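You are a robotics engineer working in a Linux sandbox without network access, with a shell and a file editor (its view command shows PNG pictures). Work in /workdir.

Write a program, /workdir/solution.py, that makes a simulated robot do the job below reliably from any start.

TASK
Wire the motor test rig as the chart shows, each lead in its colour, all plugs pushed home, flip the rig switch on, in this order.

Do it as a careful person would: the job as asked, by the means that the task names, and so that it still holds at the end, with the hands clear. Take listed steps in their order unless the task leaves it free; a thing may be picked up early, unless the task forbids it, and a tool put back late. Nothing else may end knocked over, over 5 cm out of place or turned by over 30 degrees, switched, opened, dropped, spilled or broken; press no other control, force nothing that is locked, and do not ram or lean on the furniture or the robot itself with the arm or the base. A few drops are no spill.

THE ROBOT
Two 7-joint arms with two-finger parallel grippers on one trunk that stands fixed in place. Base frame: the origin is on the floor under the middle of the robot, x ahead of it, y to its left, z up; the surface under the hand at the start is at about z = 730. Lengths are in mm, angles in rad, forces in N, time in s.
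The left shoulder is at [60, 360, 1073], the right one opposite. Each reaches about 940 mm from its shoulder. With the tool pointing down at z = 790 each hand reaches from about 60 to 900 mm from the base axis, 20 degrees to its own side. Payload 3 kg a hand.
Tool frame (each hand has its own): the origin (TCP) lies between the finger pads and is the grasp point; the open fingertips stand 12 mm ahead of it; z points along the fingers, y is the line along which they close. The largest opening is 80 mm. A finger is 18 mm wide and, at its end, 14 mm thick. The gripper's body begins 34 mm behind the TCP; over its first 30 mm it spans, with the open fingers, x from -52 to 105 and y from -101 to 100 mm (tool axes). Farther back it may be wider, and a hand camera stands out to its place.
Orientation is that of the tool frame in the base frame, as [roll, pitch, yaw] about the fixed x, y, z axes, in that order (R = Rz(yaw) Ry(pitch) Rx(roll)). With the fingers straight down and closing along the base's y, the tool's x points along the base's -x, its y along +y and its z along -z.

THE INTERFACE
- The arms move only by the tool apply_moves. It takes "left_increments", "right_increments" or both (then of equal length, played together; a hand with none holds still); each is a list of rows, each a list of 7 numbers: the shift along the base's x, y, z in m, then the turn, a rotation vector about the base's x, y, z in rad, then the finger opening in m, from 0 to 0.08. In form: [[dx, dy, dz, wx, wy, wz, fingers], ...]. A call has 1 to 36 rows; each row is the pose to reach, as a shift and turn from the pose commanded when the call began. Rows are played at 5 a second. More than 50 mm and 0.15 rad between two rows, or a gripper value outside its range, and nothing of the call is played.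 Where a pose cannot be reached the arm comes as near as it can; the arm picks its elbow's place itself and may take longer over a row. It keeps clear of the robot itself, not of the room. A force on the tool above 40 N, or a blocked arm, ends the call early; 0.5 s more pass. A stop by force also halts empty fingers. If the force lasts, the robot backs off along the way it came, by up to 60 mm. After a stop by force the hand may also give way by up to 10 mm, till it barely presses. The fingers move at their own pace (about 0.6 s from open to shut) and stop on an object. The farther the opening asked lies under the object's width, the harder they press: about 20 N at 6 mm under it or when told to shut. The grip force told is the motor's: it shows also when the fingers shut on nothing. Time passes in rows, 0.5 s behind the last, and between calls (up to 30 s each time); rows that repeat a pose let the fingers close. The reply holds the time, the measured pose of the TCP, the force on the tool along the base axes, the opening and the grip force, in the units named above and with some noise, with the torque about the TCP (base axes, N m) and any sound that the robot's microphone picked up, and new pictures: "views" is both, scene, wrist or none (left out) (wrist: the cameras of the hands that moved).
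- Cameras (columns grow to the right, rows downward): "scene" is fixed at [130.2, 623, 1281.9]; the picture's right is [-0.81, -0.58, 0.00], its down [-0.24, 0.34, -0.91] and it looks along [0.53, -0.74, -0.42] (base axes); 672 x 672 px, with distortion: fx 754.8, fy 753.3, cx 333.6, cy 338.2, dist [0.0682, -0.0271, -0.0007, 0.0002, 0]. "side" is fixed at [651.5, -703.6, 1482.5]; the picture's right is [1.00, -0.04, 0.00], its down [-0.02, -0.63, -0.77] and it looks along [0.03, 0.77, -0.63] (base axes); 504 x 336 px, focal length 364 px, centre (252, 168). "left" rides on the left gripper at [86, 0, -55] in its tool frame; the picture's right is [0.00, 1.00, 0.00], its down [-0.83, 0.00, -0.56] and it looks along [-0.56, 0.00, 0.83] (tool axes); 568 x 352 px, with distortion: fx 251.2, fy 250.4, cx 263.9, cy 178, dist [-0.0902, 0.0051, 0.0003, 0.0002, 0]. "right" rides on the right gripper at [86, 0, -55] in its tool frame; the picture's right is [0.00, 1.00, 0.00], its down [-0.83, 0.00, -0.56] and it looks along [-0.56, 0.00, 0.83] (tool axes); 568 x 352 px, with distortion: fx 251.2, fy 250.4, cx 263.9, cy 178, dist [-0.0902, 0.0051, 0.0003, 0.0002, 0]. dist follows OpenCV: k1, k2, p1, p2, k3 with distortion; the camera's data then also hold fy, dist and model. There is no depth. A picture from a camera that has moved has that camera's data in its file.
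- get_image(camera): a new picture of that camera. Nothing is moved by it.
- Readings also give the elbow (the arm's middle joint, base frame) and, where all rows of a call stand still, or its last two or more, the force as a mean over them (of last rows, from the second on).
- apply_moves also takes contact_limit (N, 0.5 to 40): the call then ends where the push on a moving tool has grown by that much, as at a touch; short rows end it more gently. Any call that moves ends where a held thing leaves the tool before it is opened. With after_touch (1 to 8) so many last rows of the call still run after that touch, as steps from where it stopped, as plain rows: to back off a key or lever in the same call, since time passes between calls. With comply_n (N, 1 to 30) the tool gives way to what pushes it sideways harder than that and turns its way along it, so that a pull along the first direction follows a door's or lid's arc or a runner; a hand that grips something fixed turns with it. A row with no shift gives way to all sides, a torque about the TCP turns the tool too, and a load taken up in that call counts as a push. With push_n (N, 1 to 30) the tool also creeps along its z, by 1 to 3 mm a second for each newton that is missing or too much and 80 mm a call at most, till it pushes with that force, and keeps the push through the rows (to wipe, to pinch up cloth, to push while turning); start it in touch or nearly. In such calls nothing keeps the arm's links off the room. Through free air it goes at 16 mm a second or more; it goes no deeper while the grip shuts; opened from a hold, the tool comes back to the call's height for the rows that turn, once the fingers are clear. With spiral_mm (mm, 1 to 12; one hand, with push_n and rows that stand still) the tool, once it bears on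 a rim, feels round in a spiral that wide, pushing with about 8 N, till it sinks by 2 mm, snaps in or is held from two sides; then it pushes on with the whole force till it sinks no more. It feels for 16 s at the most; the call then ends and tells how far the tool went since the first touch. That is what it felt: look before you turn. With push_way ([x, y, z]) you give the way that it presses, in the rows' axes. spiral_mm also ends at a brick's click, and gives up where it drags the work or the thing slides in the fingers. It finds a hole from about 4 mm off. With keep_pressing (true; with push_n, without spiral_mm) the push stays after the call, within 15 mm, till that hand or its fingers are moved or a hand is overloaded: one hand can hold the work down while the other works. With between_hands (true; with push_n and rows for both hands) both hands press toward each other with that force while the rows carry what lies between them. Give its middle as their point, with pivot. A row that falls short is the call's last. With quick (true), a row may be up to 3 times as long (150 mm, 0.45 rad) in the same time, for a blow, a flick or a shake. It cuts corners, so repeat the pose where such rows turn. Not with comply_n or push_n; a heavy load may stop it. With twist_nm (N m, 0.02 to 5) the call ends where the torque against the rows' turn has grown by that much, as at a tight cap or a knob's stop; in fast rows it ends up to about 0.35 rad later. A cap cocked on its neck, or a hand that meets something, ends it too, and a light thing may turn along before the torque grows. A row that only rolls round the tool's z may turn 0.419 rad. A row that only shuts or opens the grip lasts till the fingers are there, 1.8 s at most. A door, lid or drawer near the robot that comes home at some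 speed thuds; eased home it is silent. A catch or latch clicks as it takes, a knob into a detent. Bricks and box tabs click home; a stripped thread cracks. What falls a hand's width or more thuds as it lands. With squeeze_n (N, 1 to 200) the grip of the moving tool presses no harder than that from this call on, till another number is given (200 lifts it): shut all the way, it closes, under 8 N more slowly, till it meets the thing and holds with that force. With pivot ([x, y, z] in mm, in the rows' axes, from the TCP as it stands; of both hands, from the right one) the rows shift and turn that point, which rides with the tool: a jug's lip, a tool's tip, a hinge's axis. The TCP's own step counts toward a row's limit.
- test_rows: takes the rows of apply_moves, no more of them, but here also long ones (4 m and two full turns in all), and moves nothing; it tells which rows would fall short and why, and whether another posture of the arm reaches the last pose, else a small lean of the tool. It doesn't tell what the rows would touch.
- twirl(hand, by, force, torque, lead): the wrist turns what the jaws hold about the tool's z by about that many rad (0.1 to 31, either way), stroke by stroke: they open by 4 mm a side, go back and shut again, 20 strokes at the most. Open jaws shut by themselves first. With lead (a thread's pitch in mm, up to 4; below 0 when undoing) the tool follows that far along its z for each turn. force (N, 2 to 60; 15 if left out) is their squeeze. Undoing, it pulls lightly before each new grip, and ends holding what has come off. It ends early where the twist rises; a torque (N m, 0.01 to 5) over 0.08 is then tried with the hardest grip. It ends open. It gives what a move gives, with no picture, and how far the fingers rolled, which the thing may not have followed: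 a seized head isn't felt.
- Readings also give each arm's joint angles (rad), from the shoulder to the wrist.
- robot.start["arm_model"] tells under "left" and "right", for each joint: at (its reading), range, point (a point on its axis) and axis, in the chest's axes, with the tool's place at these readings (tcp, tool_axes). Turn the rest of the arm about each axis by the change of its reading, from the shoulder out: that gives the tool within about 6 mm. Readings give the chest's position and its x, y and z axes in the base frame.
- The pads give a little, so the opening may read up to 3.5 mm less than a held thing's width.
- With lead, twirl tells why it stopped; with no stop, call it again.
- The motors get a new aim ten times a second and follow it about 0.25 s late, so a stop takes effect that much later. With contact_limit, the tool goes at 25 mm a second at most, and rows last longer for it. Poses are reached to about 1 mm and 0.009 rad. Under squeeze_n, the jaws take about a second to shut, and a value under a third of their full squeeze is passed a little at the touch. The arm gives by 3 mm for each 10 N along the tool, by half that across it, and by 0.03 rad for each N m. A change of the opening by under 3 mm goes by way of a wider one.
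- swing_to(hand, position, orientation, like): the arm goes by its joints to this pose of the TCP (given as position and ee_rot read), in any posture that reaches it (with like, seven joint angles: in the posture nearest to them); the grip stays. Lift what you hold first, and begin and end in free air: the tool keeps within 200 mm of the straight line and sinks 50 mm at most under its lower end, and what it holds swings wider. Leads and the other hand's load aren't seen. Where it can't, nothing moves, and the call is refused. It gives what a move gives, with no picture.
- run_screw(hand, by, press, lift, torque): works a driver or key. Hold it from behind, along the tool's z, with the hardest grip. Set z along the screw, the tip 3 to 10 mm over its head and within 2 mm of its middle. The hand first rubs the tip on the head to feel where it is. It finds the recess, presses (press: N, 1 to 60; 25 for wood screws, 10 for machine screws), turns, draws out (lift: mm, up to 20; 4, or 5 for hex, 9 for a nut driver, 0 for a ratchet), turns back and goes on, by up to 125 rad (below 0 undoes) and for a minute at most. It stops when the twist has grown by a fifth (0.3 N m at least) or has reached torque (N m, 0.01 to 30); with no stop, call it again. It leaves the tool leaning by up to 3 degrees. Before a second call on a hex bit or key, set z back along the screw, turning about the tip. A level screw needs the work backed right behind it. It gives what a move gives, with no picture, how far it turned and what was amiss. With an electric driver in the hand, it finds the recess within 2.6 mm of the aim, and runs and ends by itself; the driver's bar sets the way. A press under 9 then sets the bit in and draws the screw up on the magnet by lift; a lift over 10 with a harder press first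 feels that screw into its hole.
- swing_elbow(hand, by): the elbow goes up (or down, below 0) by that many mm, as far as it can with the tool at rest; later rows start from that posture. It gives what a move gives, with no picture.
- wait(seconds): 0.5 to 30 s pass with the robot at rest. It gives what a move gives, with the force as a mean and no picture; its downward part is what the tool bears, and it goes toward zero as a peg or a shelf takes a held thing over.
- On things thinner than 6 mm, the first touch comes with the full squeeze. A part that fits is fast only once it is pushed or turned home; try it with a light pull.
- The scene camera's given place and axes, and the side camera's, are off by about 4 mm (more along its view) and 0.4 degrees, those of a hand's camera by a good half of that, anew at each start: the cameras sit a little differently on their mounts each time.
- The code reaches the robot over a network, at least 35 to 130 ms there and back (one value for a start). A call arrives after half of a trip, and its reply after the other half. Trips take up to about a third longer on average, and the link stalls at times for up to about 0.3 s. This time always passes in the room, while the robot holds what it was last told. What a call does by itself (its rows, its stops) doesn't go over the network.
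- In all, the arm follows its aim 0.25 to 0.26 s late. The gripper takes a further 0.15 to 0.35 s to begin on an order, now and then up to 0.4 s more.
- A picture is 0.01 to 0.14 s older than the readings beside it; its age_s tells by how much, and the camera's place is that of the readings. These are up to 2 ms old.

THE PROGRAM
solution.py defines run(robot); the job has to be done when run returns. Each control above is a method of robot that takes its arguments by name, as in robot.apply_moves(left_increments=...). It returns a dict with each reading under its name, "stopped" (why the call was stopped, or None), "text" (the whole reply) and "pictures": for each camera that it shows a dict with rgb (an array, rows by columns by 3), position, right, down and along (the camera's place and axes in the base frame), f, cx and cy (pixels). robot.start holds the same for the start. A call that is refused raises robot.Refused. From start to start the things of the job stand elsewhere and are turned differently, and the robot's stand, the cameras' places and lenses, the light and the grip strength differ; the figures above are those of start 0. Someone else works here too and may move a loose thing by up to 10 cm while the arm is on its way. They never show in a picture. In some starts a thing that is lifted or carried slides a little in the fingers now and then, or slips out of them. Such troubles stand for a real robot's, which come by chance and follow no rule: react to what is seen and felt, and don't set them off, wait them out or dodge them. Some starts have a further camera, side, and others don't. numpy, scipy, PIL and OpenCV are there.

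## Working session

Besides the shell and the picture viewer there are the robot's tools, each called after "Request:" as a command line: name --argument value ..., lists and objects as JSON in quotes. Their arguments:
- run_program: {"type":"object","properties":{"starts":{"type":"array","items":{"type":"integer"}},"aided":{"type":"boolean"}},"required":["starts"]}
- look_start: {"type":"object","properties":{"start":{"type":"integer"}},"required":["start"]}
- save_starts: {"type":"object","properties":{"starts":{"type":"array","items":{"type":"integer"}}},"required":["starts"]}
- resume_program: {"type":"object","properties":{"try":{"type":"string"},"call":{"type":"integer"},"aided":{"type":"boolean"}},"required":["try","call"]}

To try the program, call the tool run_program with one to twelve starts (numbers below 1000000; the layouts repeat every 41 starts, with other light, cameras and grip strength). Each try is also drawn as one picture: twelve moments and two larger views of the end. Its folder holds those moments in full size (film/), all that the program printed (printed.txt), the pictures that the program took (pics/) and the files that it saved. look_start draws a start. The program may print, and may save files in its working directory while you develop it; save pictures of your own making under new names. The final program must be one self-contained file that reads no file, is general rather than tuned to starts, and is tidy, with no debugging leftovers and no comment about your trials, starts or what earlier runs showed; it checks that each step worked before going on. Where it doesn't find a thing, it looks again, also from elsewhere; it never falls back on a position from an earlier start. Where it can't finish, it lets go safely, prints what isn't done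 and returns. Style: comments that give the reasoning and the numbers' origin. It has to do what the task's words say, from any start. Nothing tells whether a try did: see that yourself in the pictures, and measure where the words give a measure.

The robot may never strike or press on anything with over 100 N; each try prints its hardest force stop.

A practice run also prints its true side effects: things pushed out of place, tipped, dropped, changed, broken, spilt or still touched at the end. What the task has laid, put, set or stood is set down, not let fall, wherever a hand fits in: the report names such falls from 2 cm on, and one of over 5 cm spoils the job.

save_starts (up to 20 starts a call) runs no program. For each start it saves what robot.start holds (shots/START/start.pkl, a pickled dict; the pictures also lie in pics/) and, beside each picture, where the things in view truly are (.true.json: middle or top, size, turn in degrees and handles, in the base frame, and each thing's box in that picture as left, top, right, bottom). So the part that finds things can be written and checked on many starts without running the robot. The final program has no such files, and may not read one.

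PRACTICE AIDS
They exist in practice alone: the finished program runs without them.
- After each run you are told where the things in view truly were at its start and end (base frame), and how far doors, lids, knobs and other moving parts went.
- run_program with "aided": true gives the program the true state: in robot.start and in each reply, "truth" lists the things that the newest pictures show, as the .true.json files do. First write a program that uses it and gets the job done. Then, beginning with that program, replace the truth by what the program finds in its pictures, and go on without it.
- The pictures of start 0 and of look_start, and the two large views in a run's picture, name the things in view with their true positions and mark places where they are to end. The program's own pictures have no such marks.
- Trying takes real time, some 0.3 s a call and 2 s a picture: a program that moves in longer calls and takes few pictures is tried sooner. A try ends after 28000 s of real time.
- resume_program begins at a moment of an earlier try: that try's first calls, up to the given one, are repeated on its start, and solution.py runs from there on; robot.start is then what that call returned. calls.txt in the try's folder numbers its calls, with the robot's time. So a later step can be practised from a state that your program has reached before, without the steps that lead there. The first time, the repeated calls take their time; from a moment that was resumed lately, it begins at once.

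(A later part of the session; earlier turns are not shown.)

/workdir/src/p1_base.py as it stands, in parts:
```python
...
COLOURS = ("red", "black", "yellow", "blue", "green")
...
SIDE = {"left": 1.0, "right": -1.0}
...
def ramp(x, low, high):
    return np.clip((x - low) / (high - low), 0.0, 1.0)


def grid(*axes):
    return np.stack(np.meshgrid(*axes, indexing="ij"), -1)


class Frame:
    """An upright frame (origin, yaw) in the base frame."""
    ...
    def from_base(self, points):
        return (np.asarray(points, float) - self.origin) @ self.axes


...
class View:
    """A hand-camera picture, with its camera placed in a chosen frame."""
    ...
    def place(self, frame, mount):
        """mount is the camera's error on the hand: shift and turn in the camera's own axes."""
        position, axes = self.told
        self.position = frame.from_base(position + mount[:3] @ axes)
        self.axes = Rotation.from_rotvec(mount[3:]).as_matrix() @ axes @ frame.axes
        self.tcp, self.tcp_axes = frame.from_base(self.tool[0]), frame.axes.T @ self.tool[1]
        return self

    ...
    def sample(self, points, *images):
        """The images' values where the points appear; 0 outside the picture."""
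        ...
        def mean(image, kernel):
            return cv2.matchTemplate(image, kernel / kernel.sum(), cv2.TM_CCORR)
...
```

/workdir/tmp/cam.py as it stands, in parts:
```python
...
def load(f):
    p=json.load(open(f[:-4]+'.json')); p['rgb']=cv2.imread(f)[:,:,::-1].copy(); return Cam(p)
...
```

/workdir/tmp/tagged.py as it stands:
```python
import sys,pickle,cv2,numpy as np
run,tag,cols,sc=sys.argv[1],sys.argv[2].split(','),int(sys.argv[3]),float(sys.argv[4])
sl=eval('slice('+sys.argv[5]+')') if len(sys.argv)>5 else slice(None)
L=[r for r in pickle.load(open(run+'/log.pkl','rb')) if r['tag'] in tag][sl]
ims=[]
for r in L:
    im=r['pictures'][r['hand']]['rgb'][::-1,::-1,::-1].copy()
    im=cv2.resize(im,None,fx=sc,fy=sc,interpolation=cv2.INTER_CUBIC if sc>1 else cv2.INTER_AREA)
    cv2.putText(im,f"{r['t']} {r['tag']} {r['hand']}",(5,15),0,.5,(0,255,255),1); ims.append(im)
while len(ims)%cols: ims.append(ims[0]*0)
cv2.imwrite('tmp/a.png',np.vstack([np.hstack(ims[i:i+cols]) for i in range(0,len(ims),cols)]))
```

View /workdir/tmp/a.png

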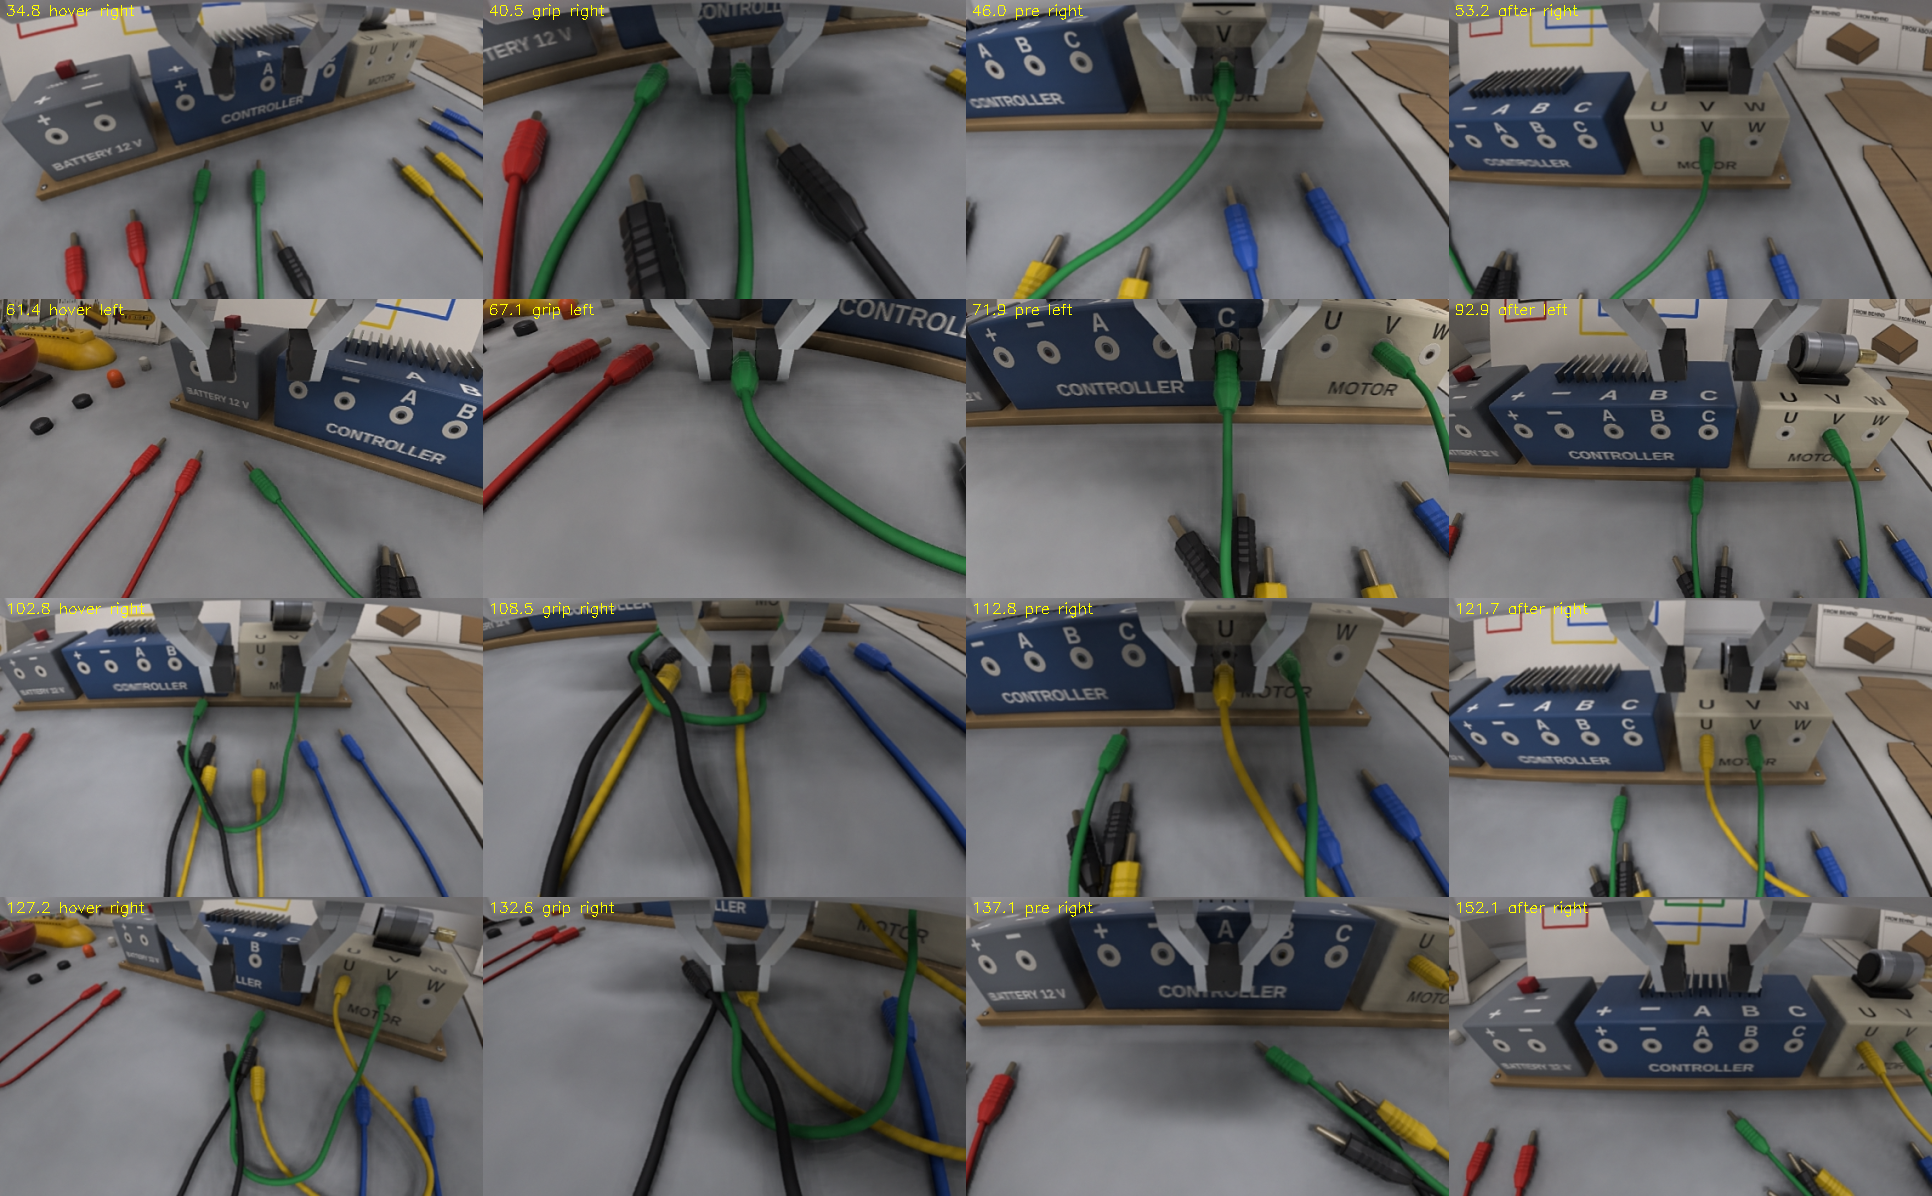

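```bash
cd /workdir; cat > tmp/t_hue.py <<'EOF'
import sys,pickle,glob,json; sys.path.insert(0,'src')
from p1_base import *
np.set_printoptions(precision=2,suppress=True,linewidth=220)
# colour statistics of plugs over all saved starts, hand cameras only
rows={c:[] for c in COLOURS}; benches=[]
for i in range(40):
    r=pickle.load(open(f'shots/{i}/start.pkl','rb'))
    th={}
    for f in glob.glob(f'shots/{i}/pics/*.true.json'):
        for x in json.load(open(f))['things']: th[(x['name'],tuple(x['centre']))]=x
    sw=[x for x in th.values() if 'switch' in x['name']][0]['centre']; fr=Frame((sw[0]-50,sw[1]-176,730))
    for h in SIDE:
        v=View(r,h).place(fr,np.zeros(6))
        P=grid(np.arange(-280,-20,8.),np.arange(-250,300,8.),[0.]).reshape(-1,3)
        rgb,cl=v.sample(P,v.rgb,v.clear)
        if (cl>.99).sum()<50: continue
        w=np.median(rgb[cl>.99],0); benches.append(w)
        for x in th.values():
            if 'plug' in x['name']:
                p=fr.from_base(x['centre'])+grid(np.arange(-8,9,1.),np.arange(-8,9,1.),[0.]).reshape(-1,3)
                c,cl=v.sample(p,v.rgb,v.clear)
                if cl.min()<.99: continue
                c=c/w; name=x['name'].split()[0]
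                hsv=cv2.cvtColor(c[None].astype(np.float32),cv2.COLOR_RGB2HSV)[0]
                k=np.argsort(hsv[:,2] if name=='black' else -hsv[:,1])[:20]
                m=cv2.cvtColor(c[k].mean(0)[None,None].astype(np.float32),cv2.COLOR_RGB2HSV)[0,0]
                if name=='red': m[0]=(m[0]+180)%360-180
                rows[name].append(m)
print('bench',np.percentile(benches,[0,10,50,90,100],axis=0))
for c in rows: print(c,len(rows[c]),*np.percentile(rows[c],[0,5,50,95,100],axis=0).T)
EOF
python tmp/t_hue.py
```

```text
bench [[101.81 106.22 103.52]
 [118.72 117.78 114.18]
 [133.49 131.88 131.78]
 [157.09 156.5  150.96]
 [180.51 180.41 187.81]]
red 157 [0.78 1.42 2.05 2.99 5.23] [0.64 0.68 0.73 0.77 0.82] [0.6  0.77 1.02 1.15 1.26]
black 155 [  6.4   11.55 208.42 351.99 359.74] [0.   0.01 0.04 0.12 0.25] [0.05 0.16 0.21 0.28 0.31]
yellow 151 [45.23 45.8  46.92 47.84 52.1 ] [0.72 0.76 0.8  0.85 0.89] [0.73 0.94 1.24 1.36 1.47]
blue 140 [221.32 221.71 222.51 223.39 224.04] [0.62 0.65 0.68 0.72 0.75] [0.56 0.66 0.94 1.08 1.14]
green 155 [131.47 132.37 134.18 135.63 136.87] [0.54 0.56 0.6  0.65 0.66] [0.51 0.65 0.78 0.89 0.99]
```

```bash
cd /workdir; sed -i 's/^HUES = .*/# Hue (degrees) and saturation of the leads, with the bench taken as white.\nPAINTS = {"red": (2.0, 0.73), "yellow": (47.0, 0.80), "green": (134.0, 0.60), "blue": (222.0, 0.68)}/' src/p1_base.py
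cat > src/p2_see.py <<'EOF'
from p1_base import *
#---
# --------------------------------------------------------------------------------------
# The leads: colour masks, and what several views together say about a point in space
# --------------------------------------------------------------------------------------
def balanced(view):
    """The picture divided by the bench's colour, which removes exposure and colour cast."""
    spots = grid(np.arange(-280, -20, 6.0), np.arange(-250, 300, 6.0), [0.0]).reshape(-1, 3)
    rgb, clear = view.sample(spots, view.rgb, view.clear)
    rgb = rgb[clear > 0.99] if (clear > 0.99).sum() > 50 else view.rgb.reshape(-1, 3)
    return view.rgb / np.maximum(np.median(rgb, axis=0), 1).astype(np.float32)


def colour_masks(view):
    """For each lead colour, the share of each pixel that shows it."""
    hue, saturation, value = cv2.split(cv2.cvtColor(balanced(view), cv2.COLOR_RGB2HSV))
    # The hand's shadow halves the light, so darkness is judged against the surroundings:
    # the picture with everything narrower than two plugs painted over.
    size = int(view.lens[0, 0] * 26 / max(view.position[2], 60)) | 1
    disc = cv2.getStructuringElement(cv2.MORPH_ELLIPSE, (size, size))
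    grey = cv2.GaussianBlur(value, (0, 0), 0.7)
    shade = value / np.maximum(cv2.morphologyEx(grey, cv2.MORPH_CLOSE, disc).clip(0, 1.15), 0.1)
    masks = {"black": ramp(shade, 0.75, 0.35) * ramp(saturation * shade, 0.22, 0.12)}
    for colour, (own_hue, own_saturation) in PAINTS.items():
        # Wood and cardboard (hue 30 to 36) lie close to yellow, hence its narrow band.
        band = (11.0, 7.0) if colour == "yellow" else (24.0, 14.0)
        masks[colour] = (ramp(np.abs((hue - own_hue + 180) % 360 - 180), *band)
                         * ramp(saturation / own_saturation, 0.25, 0.85) * ramp(shade, 0.15, 0.3))
    return {colour: (mask * view.clear).astype(np.float32) for colour, mask in masks.items()}


class Sight:
    """One view's masks, with what is derived from them."""

    def __init__(self, view):
        self.view = view
        self.mask = colour_masks(view)
        self.others = {c: np.clip(sum(m for k, m in self.mask.items() if k != c), 0, 1)
                       for c in COLOURS}
        # Distance in pixels to the colour's edge, bridging cables that cross over it.
        self.inside, self.outside = {}, {}
        for colour, mask in self.mask.items():
            own = (mask > 0.45).astype(np.uint8)
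            bridged = cv2.morphologyEx(own, cv2.MORPH_CLOSE, np.ones((9, 9), np.uint8))
            own_or_hidden = own | (bridged & (cv2.dilate(self.others[colour], None) > 0.4))
            self.inside[colour] = cv2.distanceTransform(own_or_hidden, cv2.DIST_L2, 5)
            self.outside[colour] = cv2.distanceTransform(1 - own, cv2.DIST_L2, 5).clip(0, 99)

    def scale(self, points):
        """mm per pixel at the points."""
        return np.abs((points - self.view.position) @ self.view.axes[2]) / self.view.lens[0, 0]
EOF
cat > tmp/t_mask.py <<'EOF'
import sys,pickle,time; sys.path.insert(0,'src')
from p2_see import *
run,tags=sys.argv[1],sys.argv[2].split(','); sl=eval('slice('+sys.argv[3]+')')
L=pickle.load(open(run+'/log.pkl','rb'))
sw=[x for x in L[0]['truth'] if 'switch' in x['name']][0]['centre']; fr=Frame((sw[0]-50,sw[1]-176,730))
COL={'red':(0,0,255),'black':(255,255,255),'green':(0,200,0),'yellow':(0,220,240),'blue':(255,100,0)}
ims=[]
for r in [r for r in L if r['tag'] in tags][sl]:
    v=View(r,r['hand']).place(fr,np.zeros(6)); t=time.time(); s=Sight(v); print(round(time.time()-t,2),end=' ')
    m=sum(s.mask[c][...,None]*np.array(COL[c]) for c in COLOURS)+(1-v.clear)[...,None]*60
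    a=v.rgb[...,::-1]*(0.6+0.4*v.clear[...,None])
    ims.append(np.hstack([a[::-1,::-1],m[::-1,::-1]]).clip(0,255).astype(np.uint8))
while len(ims)%2: ims.append(ims[0]*0)
m=np.vstack([np.hstack(ims[i:i+2]) for i in range(0,len(ims),2)])
cv2.imwrite('tmp/a.png',cv2.resize(m,None,fx=.85,fy=.85,interpolation=cv2.INTER_AREA))
EOF
python tmp/t_mask.py runs/005_start2 survey,hover,pre 4,20,2
```

```text
0.16 0.16 0.07 0.14 0.12 0.15 0.06 0.09 
```

View /workdir/tmp/a.png

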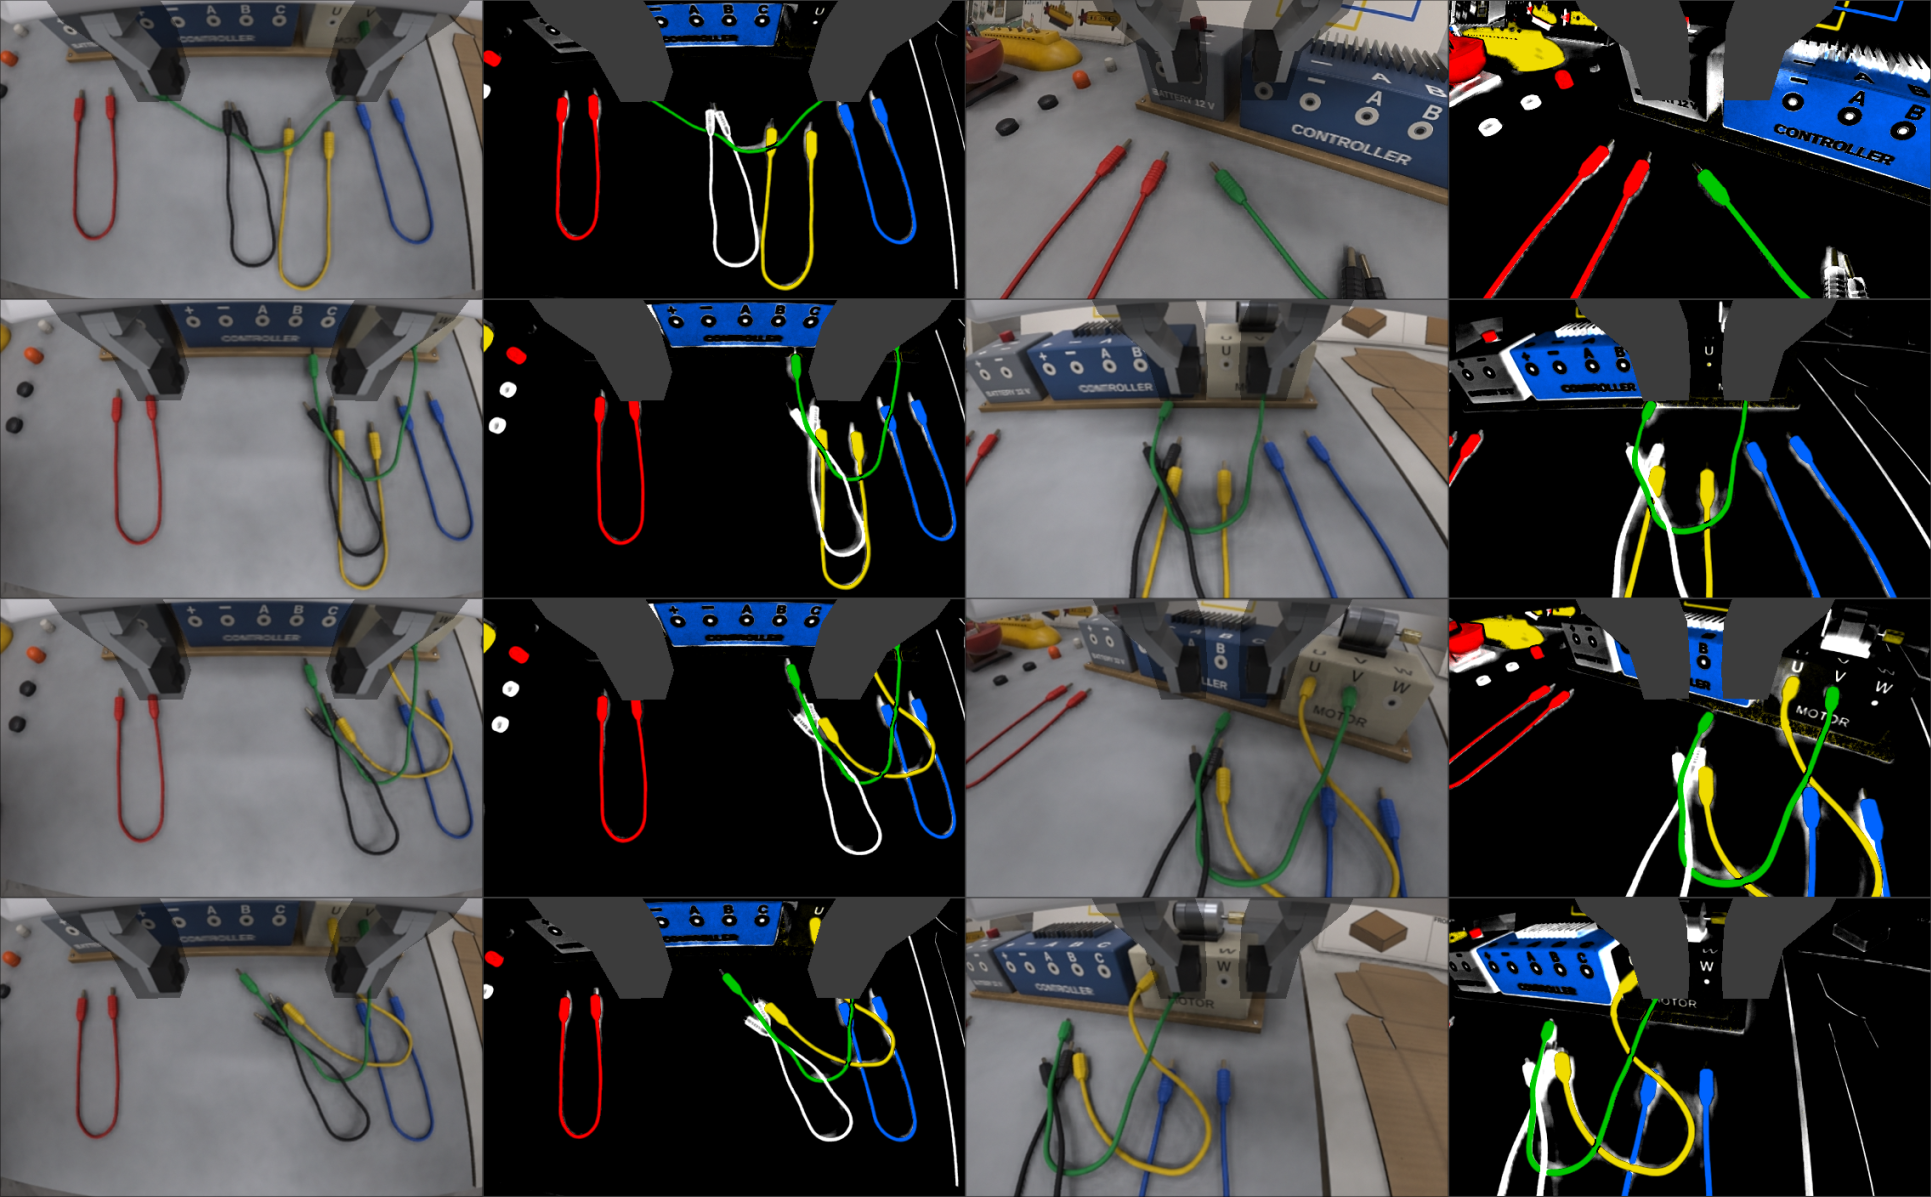

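```bash
cd /workdir; python tmp/tagged.py runs/005_start1 over,cal,sw 3 1.1 0,12
```

```text
(no output)
```

View /workdir/tmp/a.png

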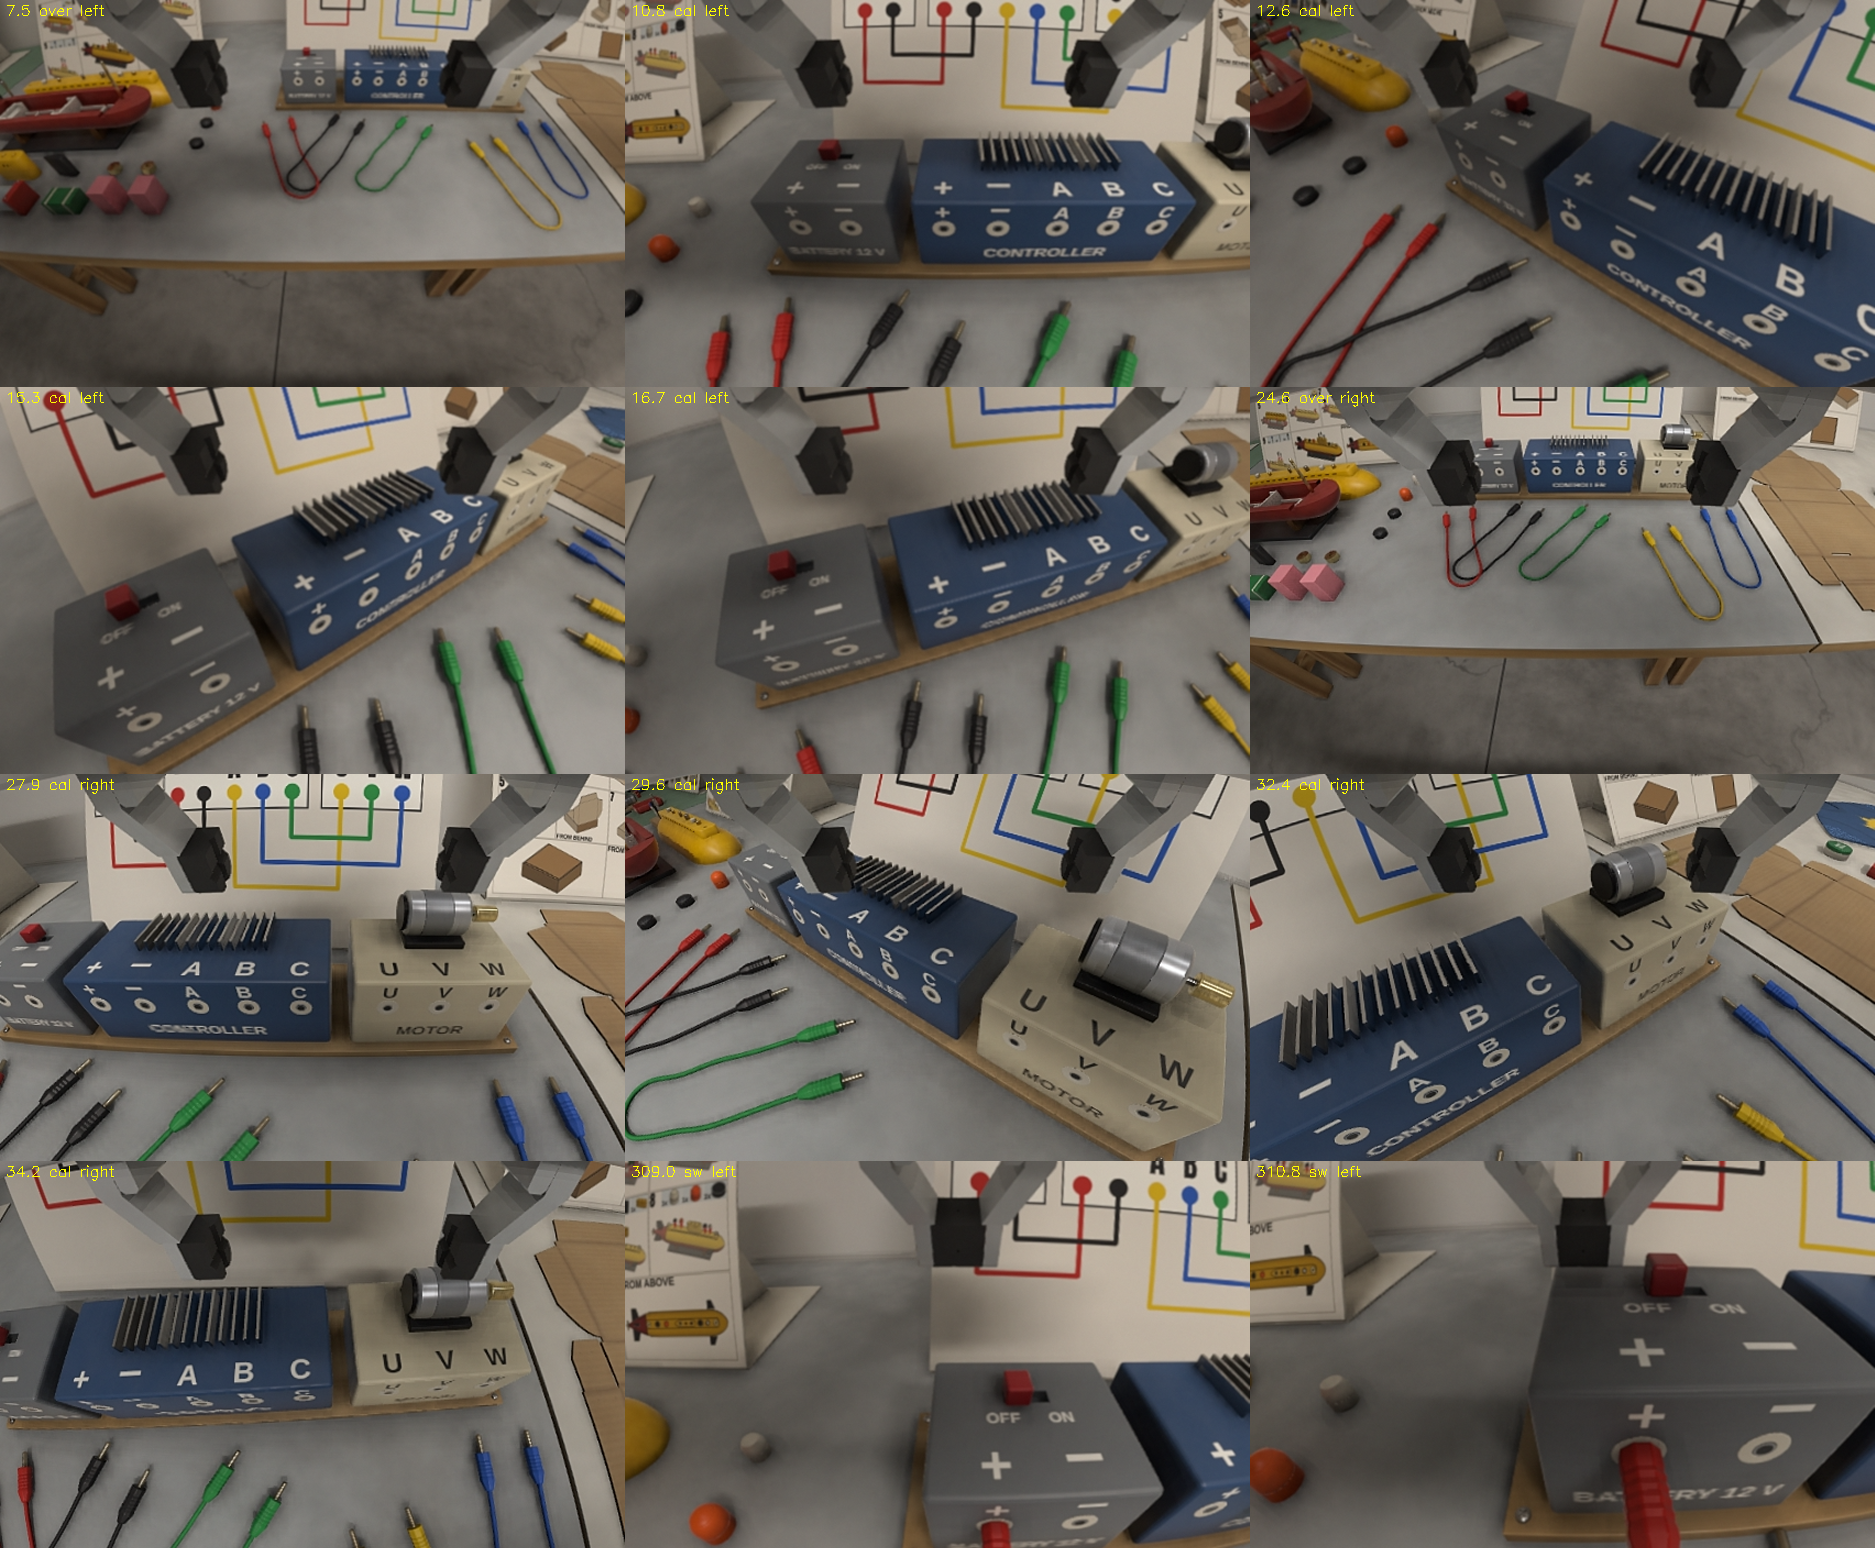

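```bash
cd /workdir; df -h . | tail -1; cat > tmp/t_dots.py <<'EOF'
import sys,pickle,time; sys.path.insert(0,'src')
from p2_see import *
np.set_printoptions(precision=1,suppress=True,linewidth=220)
for run in ('runs/005_start1','runs/005_start2','runs/005_start10'):
    L=pickle.load(open(run+'/log.pkl','rb'))
    sw=[x for x in L[0]['truth'] if 'switch' in x['name']][0]['centre']; fr=Frame((sw[0]-50,sw[1]-176,730))
    V=[View(r,r['hand']).place(fr,np.zeros(6)) for r in L if r['tag'] in('cal','sw')]
    S=[Sight(v) for v in V]
    P=grid(np.arange(100,300,2.),np.arange(-200,200,2.),np.arange(100,260,2.)).reshape(-1,3)
    for c in COLOURS:
        tot=np.zeros(len(P));n=np.zeros(len(P))
        for s in S:
            t,cl=s.view.sample(P,s.inside[c],s.view.clear); t=t*s.scale(P)
            tot+=np.minimum(t,8)*(cl>.99); n+=cl>.99
        sc=tot/(n+.5)*(n>=2)
        for k in range(2):
            i=sc.argmax(); print(run,c,P[i],round(sc[i],1),n[i]); sc[np.linalg.norm(P-P[i],axis=1)<60]=0
EOF
python tmp/t_dots.py; grep -m3 -n "reach\|short" runs/005_start1/printed.txt | cut -c1-900
```

```text
/dev/vda        252G  1.9G   80G   3% /
runs/005_start1 red [246. 190. 152.] 5.7 2.0
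runs/005_start1 red [220.  96. 154.] 5.6 3.0
runs/005_start1 black [218.  64. 152.] 4.9 4.0
runs/005_start1 black [298.  22. 144.] 3.3 4.0
runs/005_start1 yellow [216.  28. 152.] 5.3 5.0
runs/005_start1 yellow [298. -26. 144.] 3.5 4.0
runs/005_start1 blue [216.  -4. 152.] 4.9 4.0
runs/005_start1 blue [298. -70. 144.] 3.0 4.0
runs/005_start1 green [212. -36. 152.] 4.7 4.0
runs/005_start1 green [ 298. -116.  144.] 3.6 3.0
runs/005_start2 red [284. 198. 154.] 5.2 2.0
runs/005_start2 red [226. 182. 160.] 2.3 2.0
runs/005_start2 black [294. -72. 172.] 2.5 2.0
runs/005_start2 black [260. 172. 112.] 2.3 3.0
runs/005_start2 yellow [256.  16. 154.] 4.6 4.0
runs/005_start2 yellow [168.  70. 160.] 2.8 3.0
runs/005_start2 blue [248. -48. 154.] 4.2 4.0
runs/005_start2 blue [296. -88. 150.] 4.2 3.0
runs/005_start2 green [262.  68. 154.] 4.5 4.0
runs/005_start2 green [256. -18. 154.] 4.4 4.0
runs/005_start10 red [298.  70. 148.] 4.5 3.0
runs/005_start10 red [238.  88. 152.] 1.9 3.0
runs/005_start10 black [288.  36. 150.] 4.7 5.0
runs/005_start10 black [214.  72. 156.] 2.7 3.0
runs/005_start10 yellow [280.   2. 150.] 5.7 4.0
runs/005_start10 yellow [ 256. -112.  150.] 4.5 3.0
runs/005_start10 blue [272. -30. 150.] 5.5 5.0
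runs/005_start10 blue [ 294. -188.  142.] 4.1 2.0
runs/005_start10 green [266. -60. 150.] 4.6 4.0
runs/005_start10 green [ 280. -148.  144.] 3.0 2.0
1:{'stopped': None, 'text': 'left hand would fall short: row 1 (row 1: the arm is stretched; short by 235.0 mm and 0.0 rad; no clear posture reaches the last pose from here)', 'left hand would fall short': 'row 1 (row 1: the arm is stretched; short by 235.0 mm and 0.0 rad; no clear posture reaches the last pose from here)', 'truth': [{'name': 'red test lead', 'centre': [621.0, 121.0, 733.0], 'corners': [[559.0, 109.0, 734.0], [570.0, 84.0, 736.0], [699.0, 126.0, 736.0], [683.0, 166.0, 736.0]], 'top_z': 736.0}, {'name': 'red test plug', 'centre': [703.0, 173.0, 736.0], 'size': [11.0, 11.0, 45.0], 'yaw': 110.0, 'tilt': 90, 'foot_top_z': [730.0, 741.0]}, {'name': 'red test plug', 'centre': [720.0, 132.0, 736.0], 'size': [11.0, 11.0, 45.0], 'yaw': 105.0, 'tilt': 90, 'foot_top_z': [730.0, 741.0]}, {'name': 'black test lead', 'centre': [633.0, 80.0, 734.0], 'corners': [[572.0, 95.0, 732.0], [6
2:{'stopped': None, 'text': 'every row is in reach', 'every row is in reach': '', 'truth': [{'name': 'red test lead', 'centre': [621.0, 121.0, 733.0], 'corners': [[559.0, 109.0, 734.0], [570.0, 84.0, 736.0], [699.0, 126.0, 736.0], [683.0, 166.0, 736.0]], 'top_z': 736.0}, {'name': 'red test plug', 'centre': [703.0, 173.0, 736.0], 'size': [11.0, 11.0, 45.0], 'yaw': 110.0, 'tilt': 90, 'foot_top_z': [730.0, 741.0]}, {'name': 'red test plug', 'centre': [720.0, 132.0, 736.0], 'size': [11.0, 11.0, 45.0], 'yaw': 105.0, 'tilt': 90, 'foot_top_z': [730.0, 741.0]}, {'name': 'black test lead', 'centre': [633.0, 80.0, 734.0], 'corners': [[572.0, 95.0, 732.0], [688.0, 26.0, 736.0], [711.0, 67.0, 736.0], [587.0, 124.0, 735.0]], 'top_z': 736.0}, {'name': 'black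 test plug', 'centre': [730.0, 58.0, 736.0], 'size': [11.0, 11.0, 45.0], 'yaw': 65.0, 'tilt': 90, 'foot_top_z': [730.0, 741.0]}, {'name': 'black t
```

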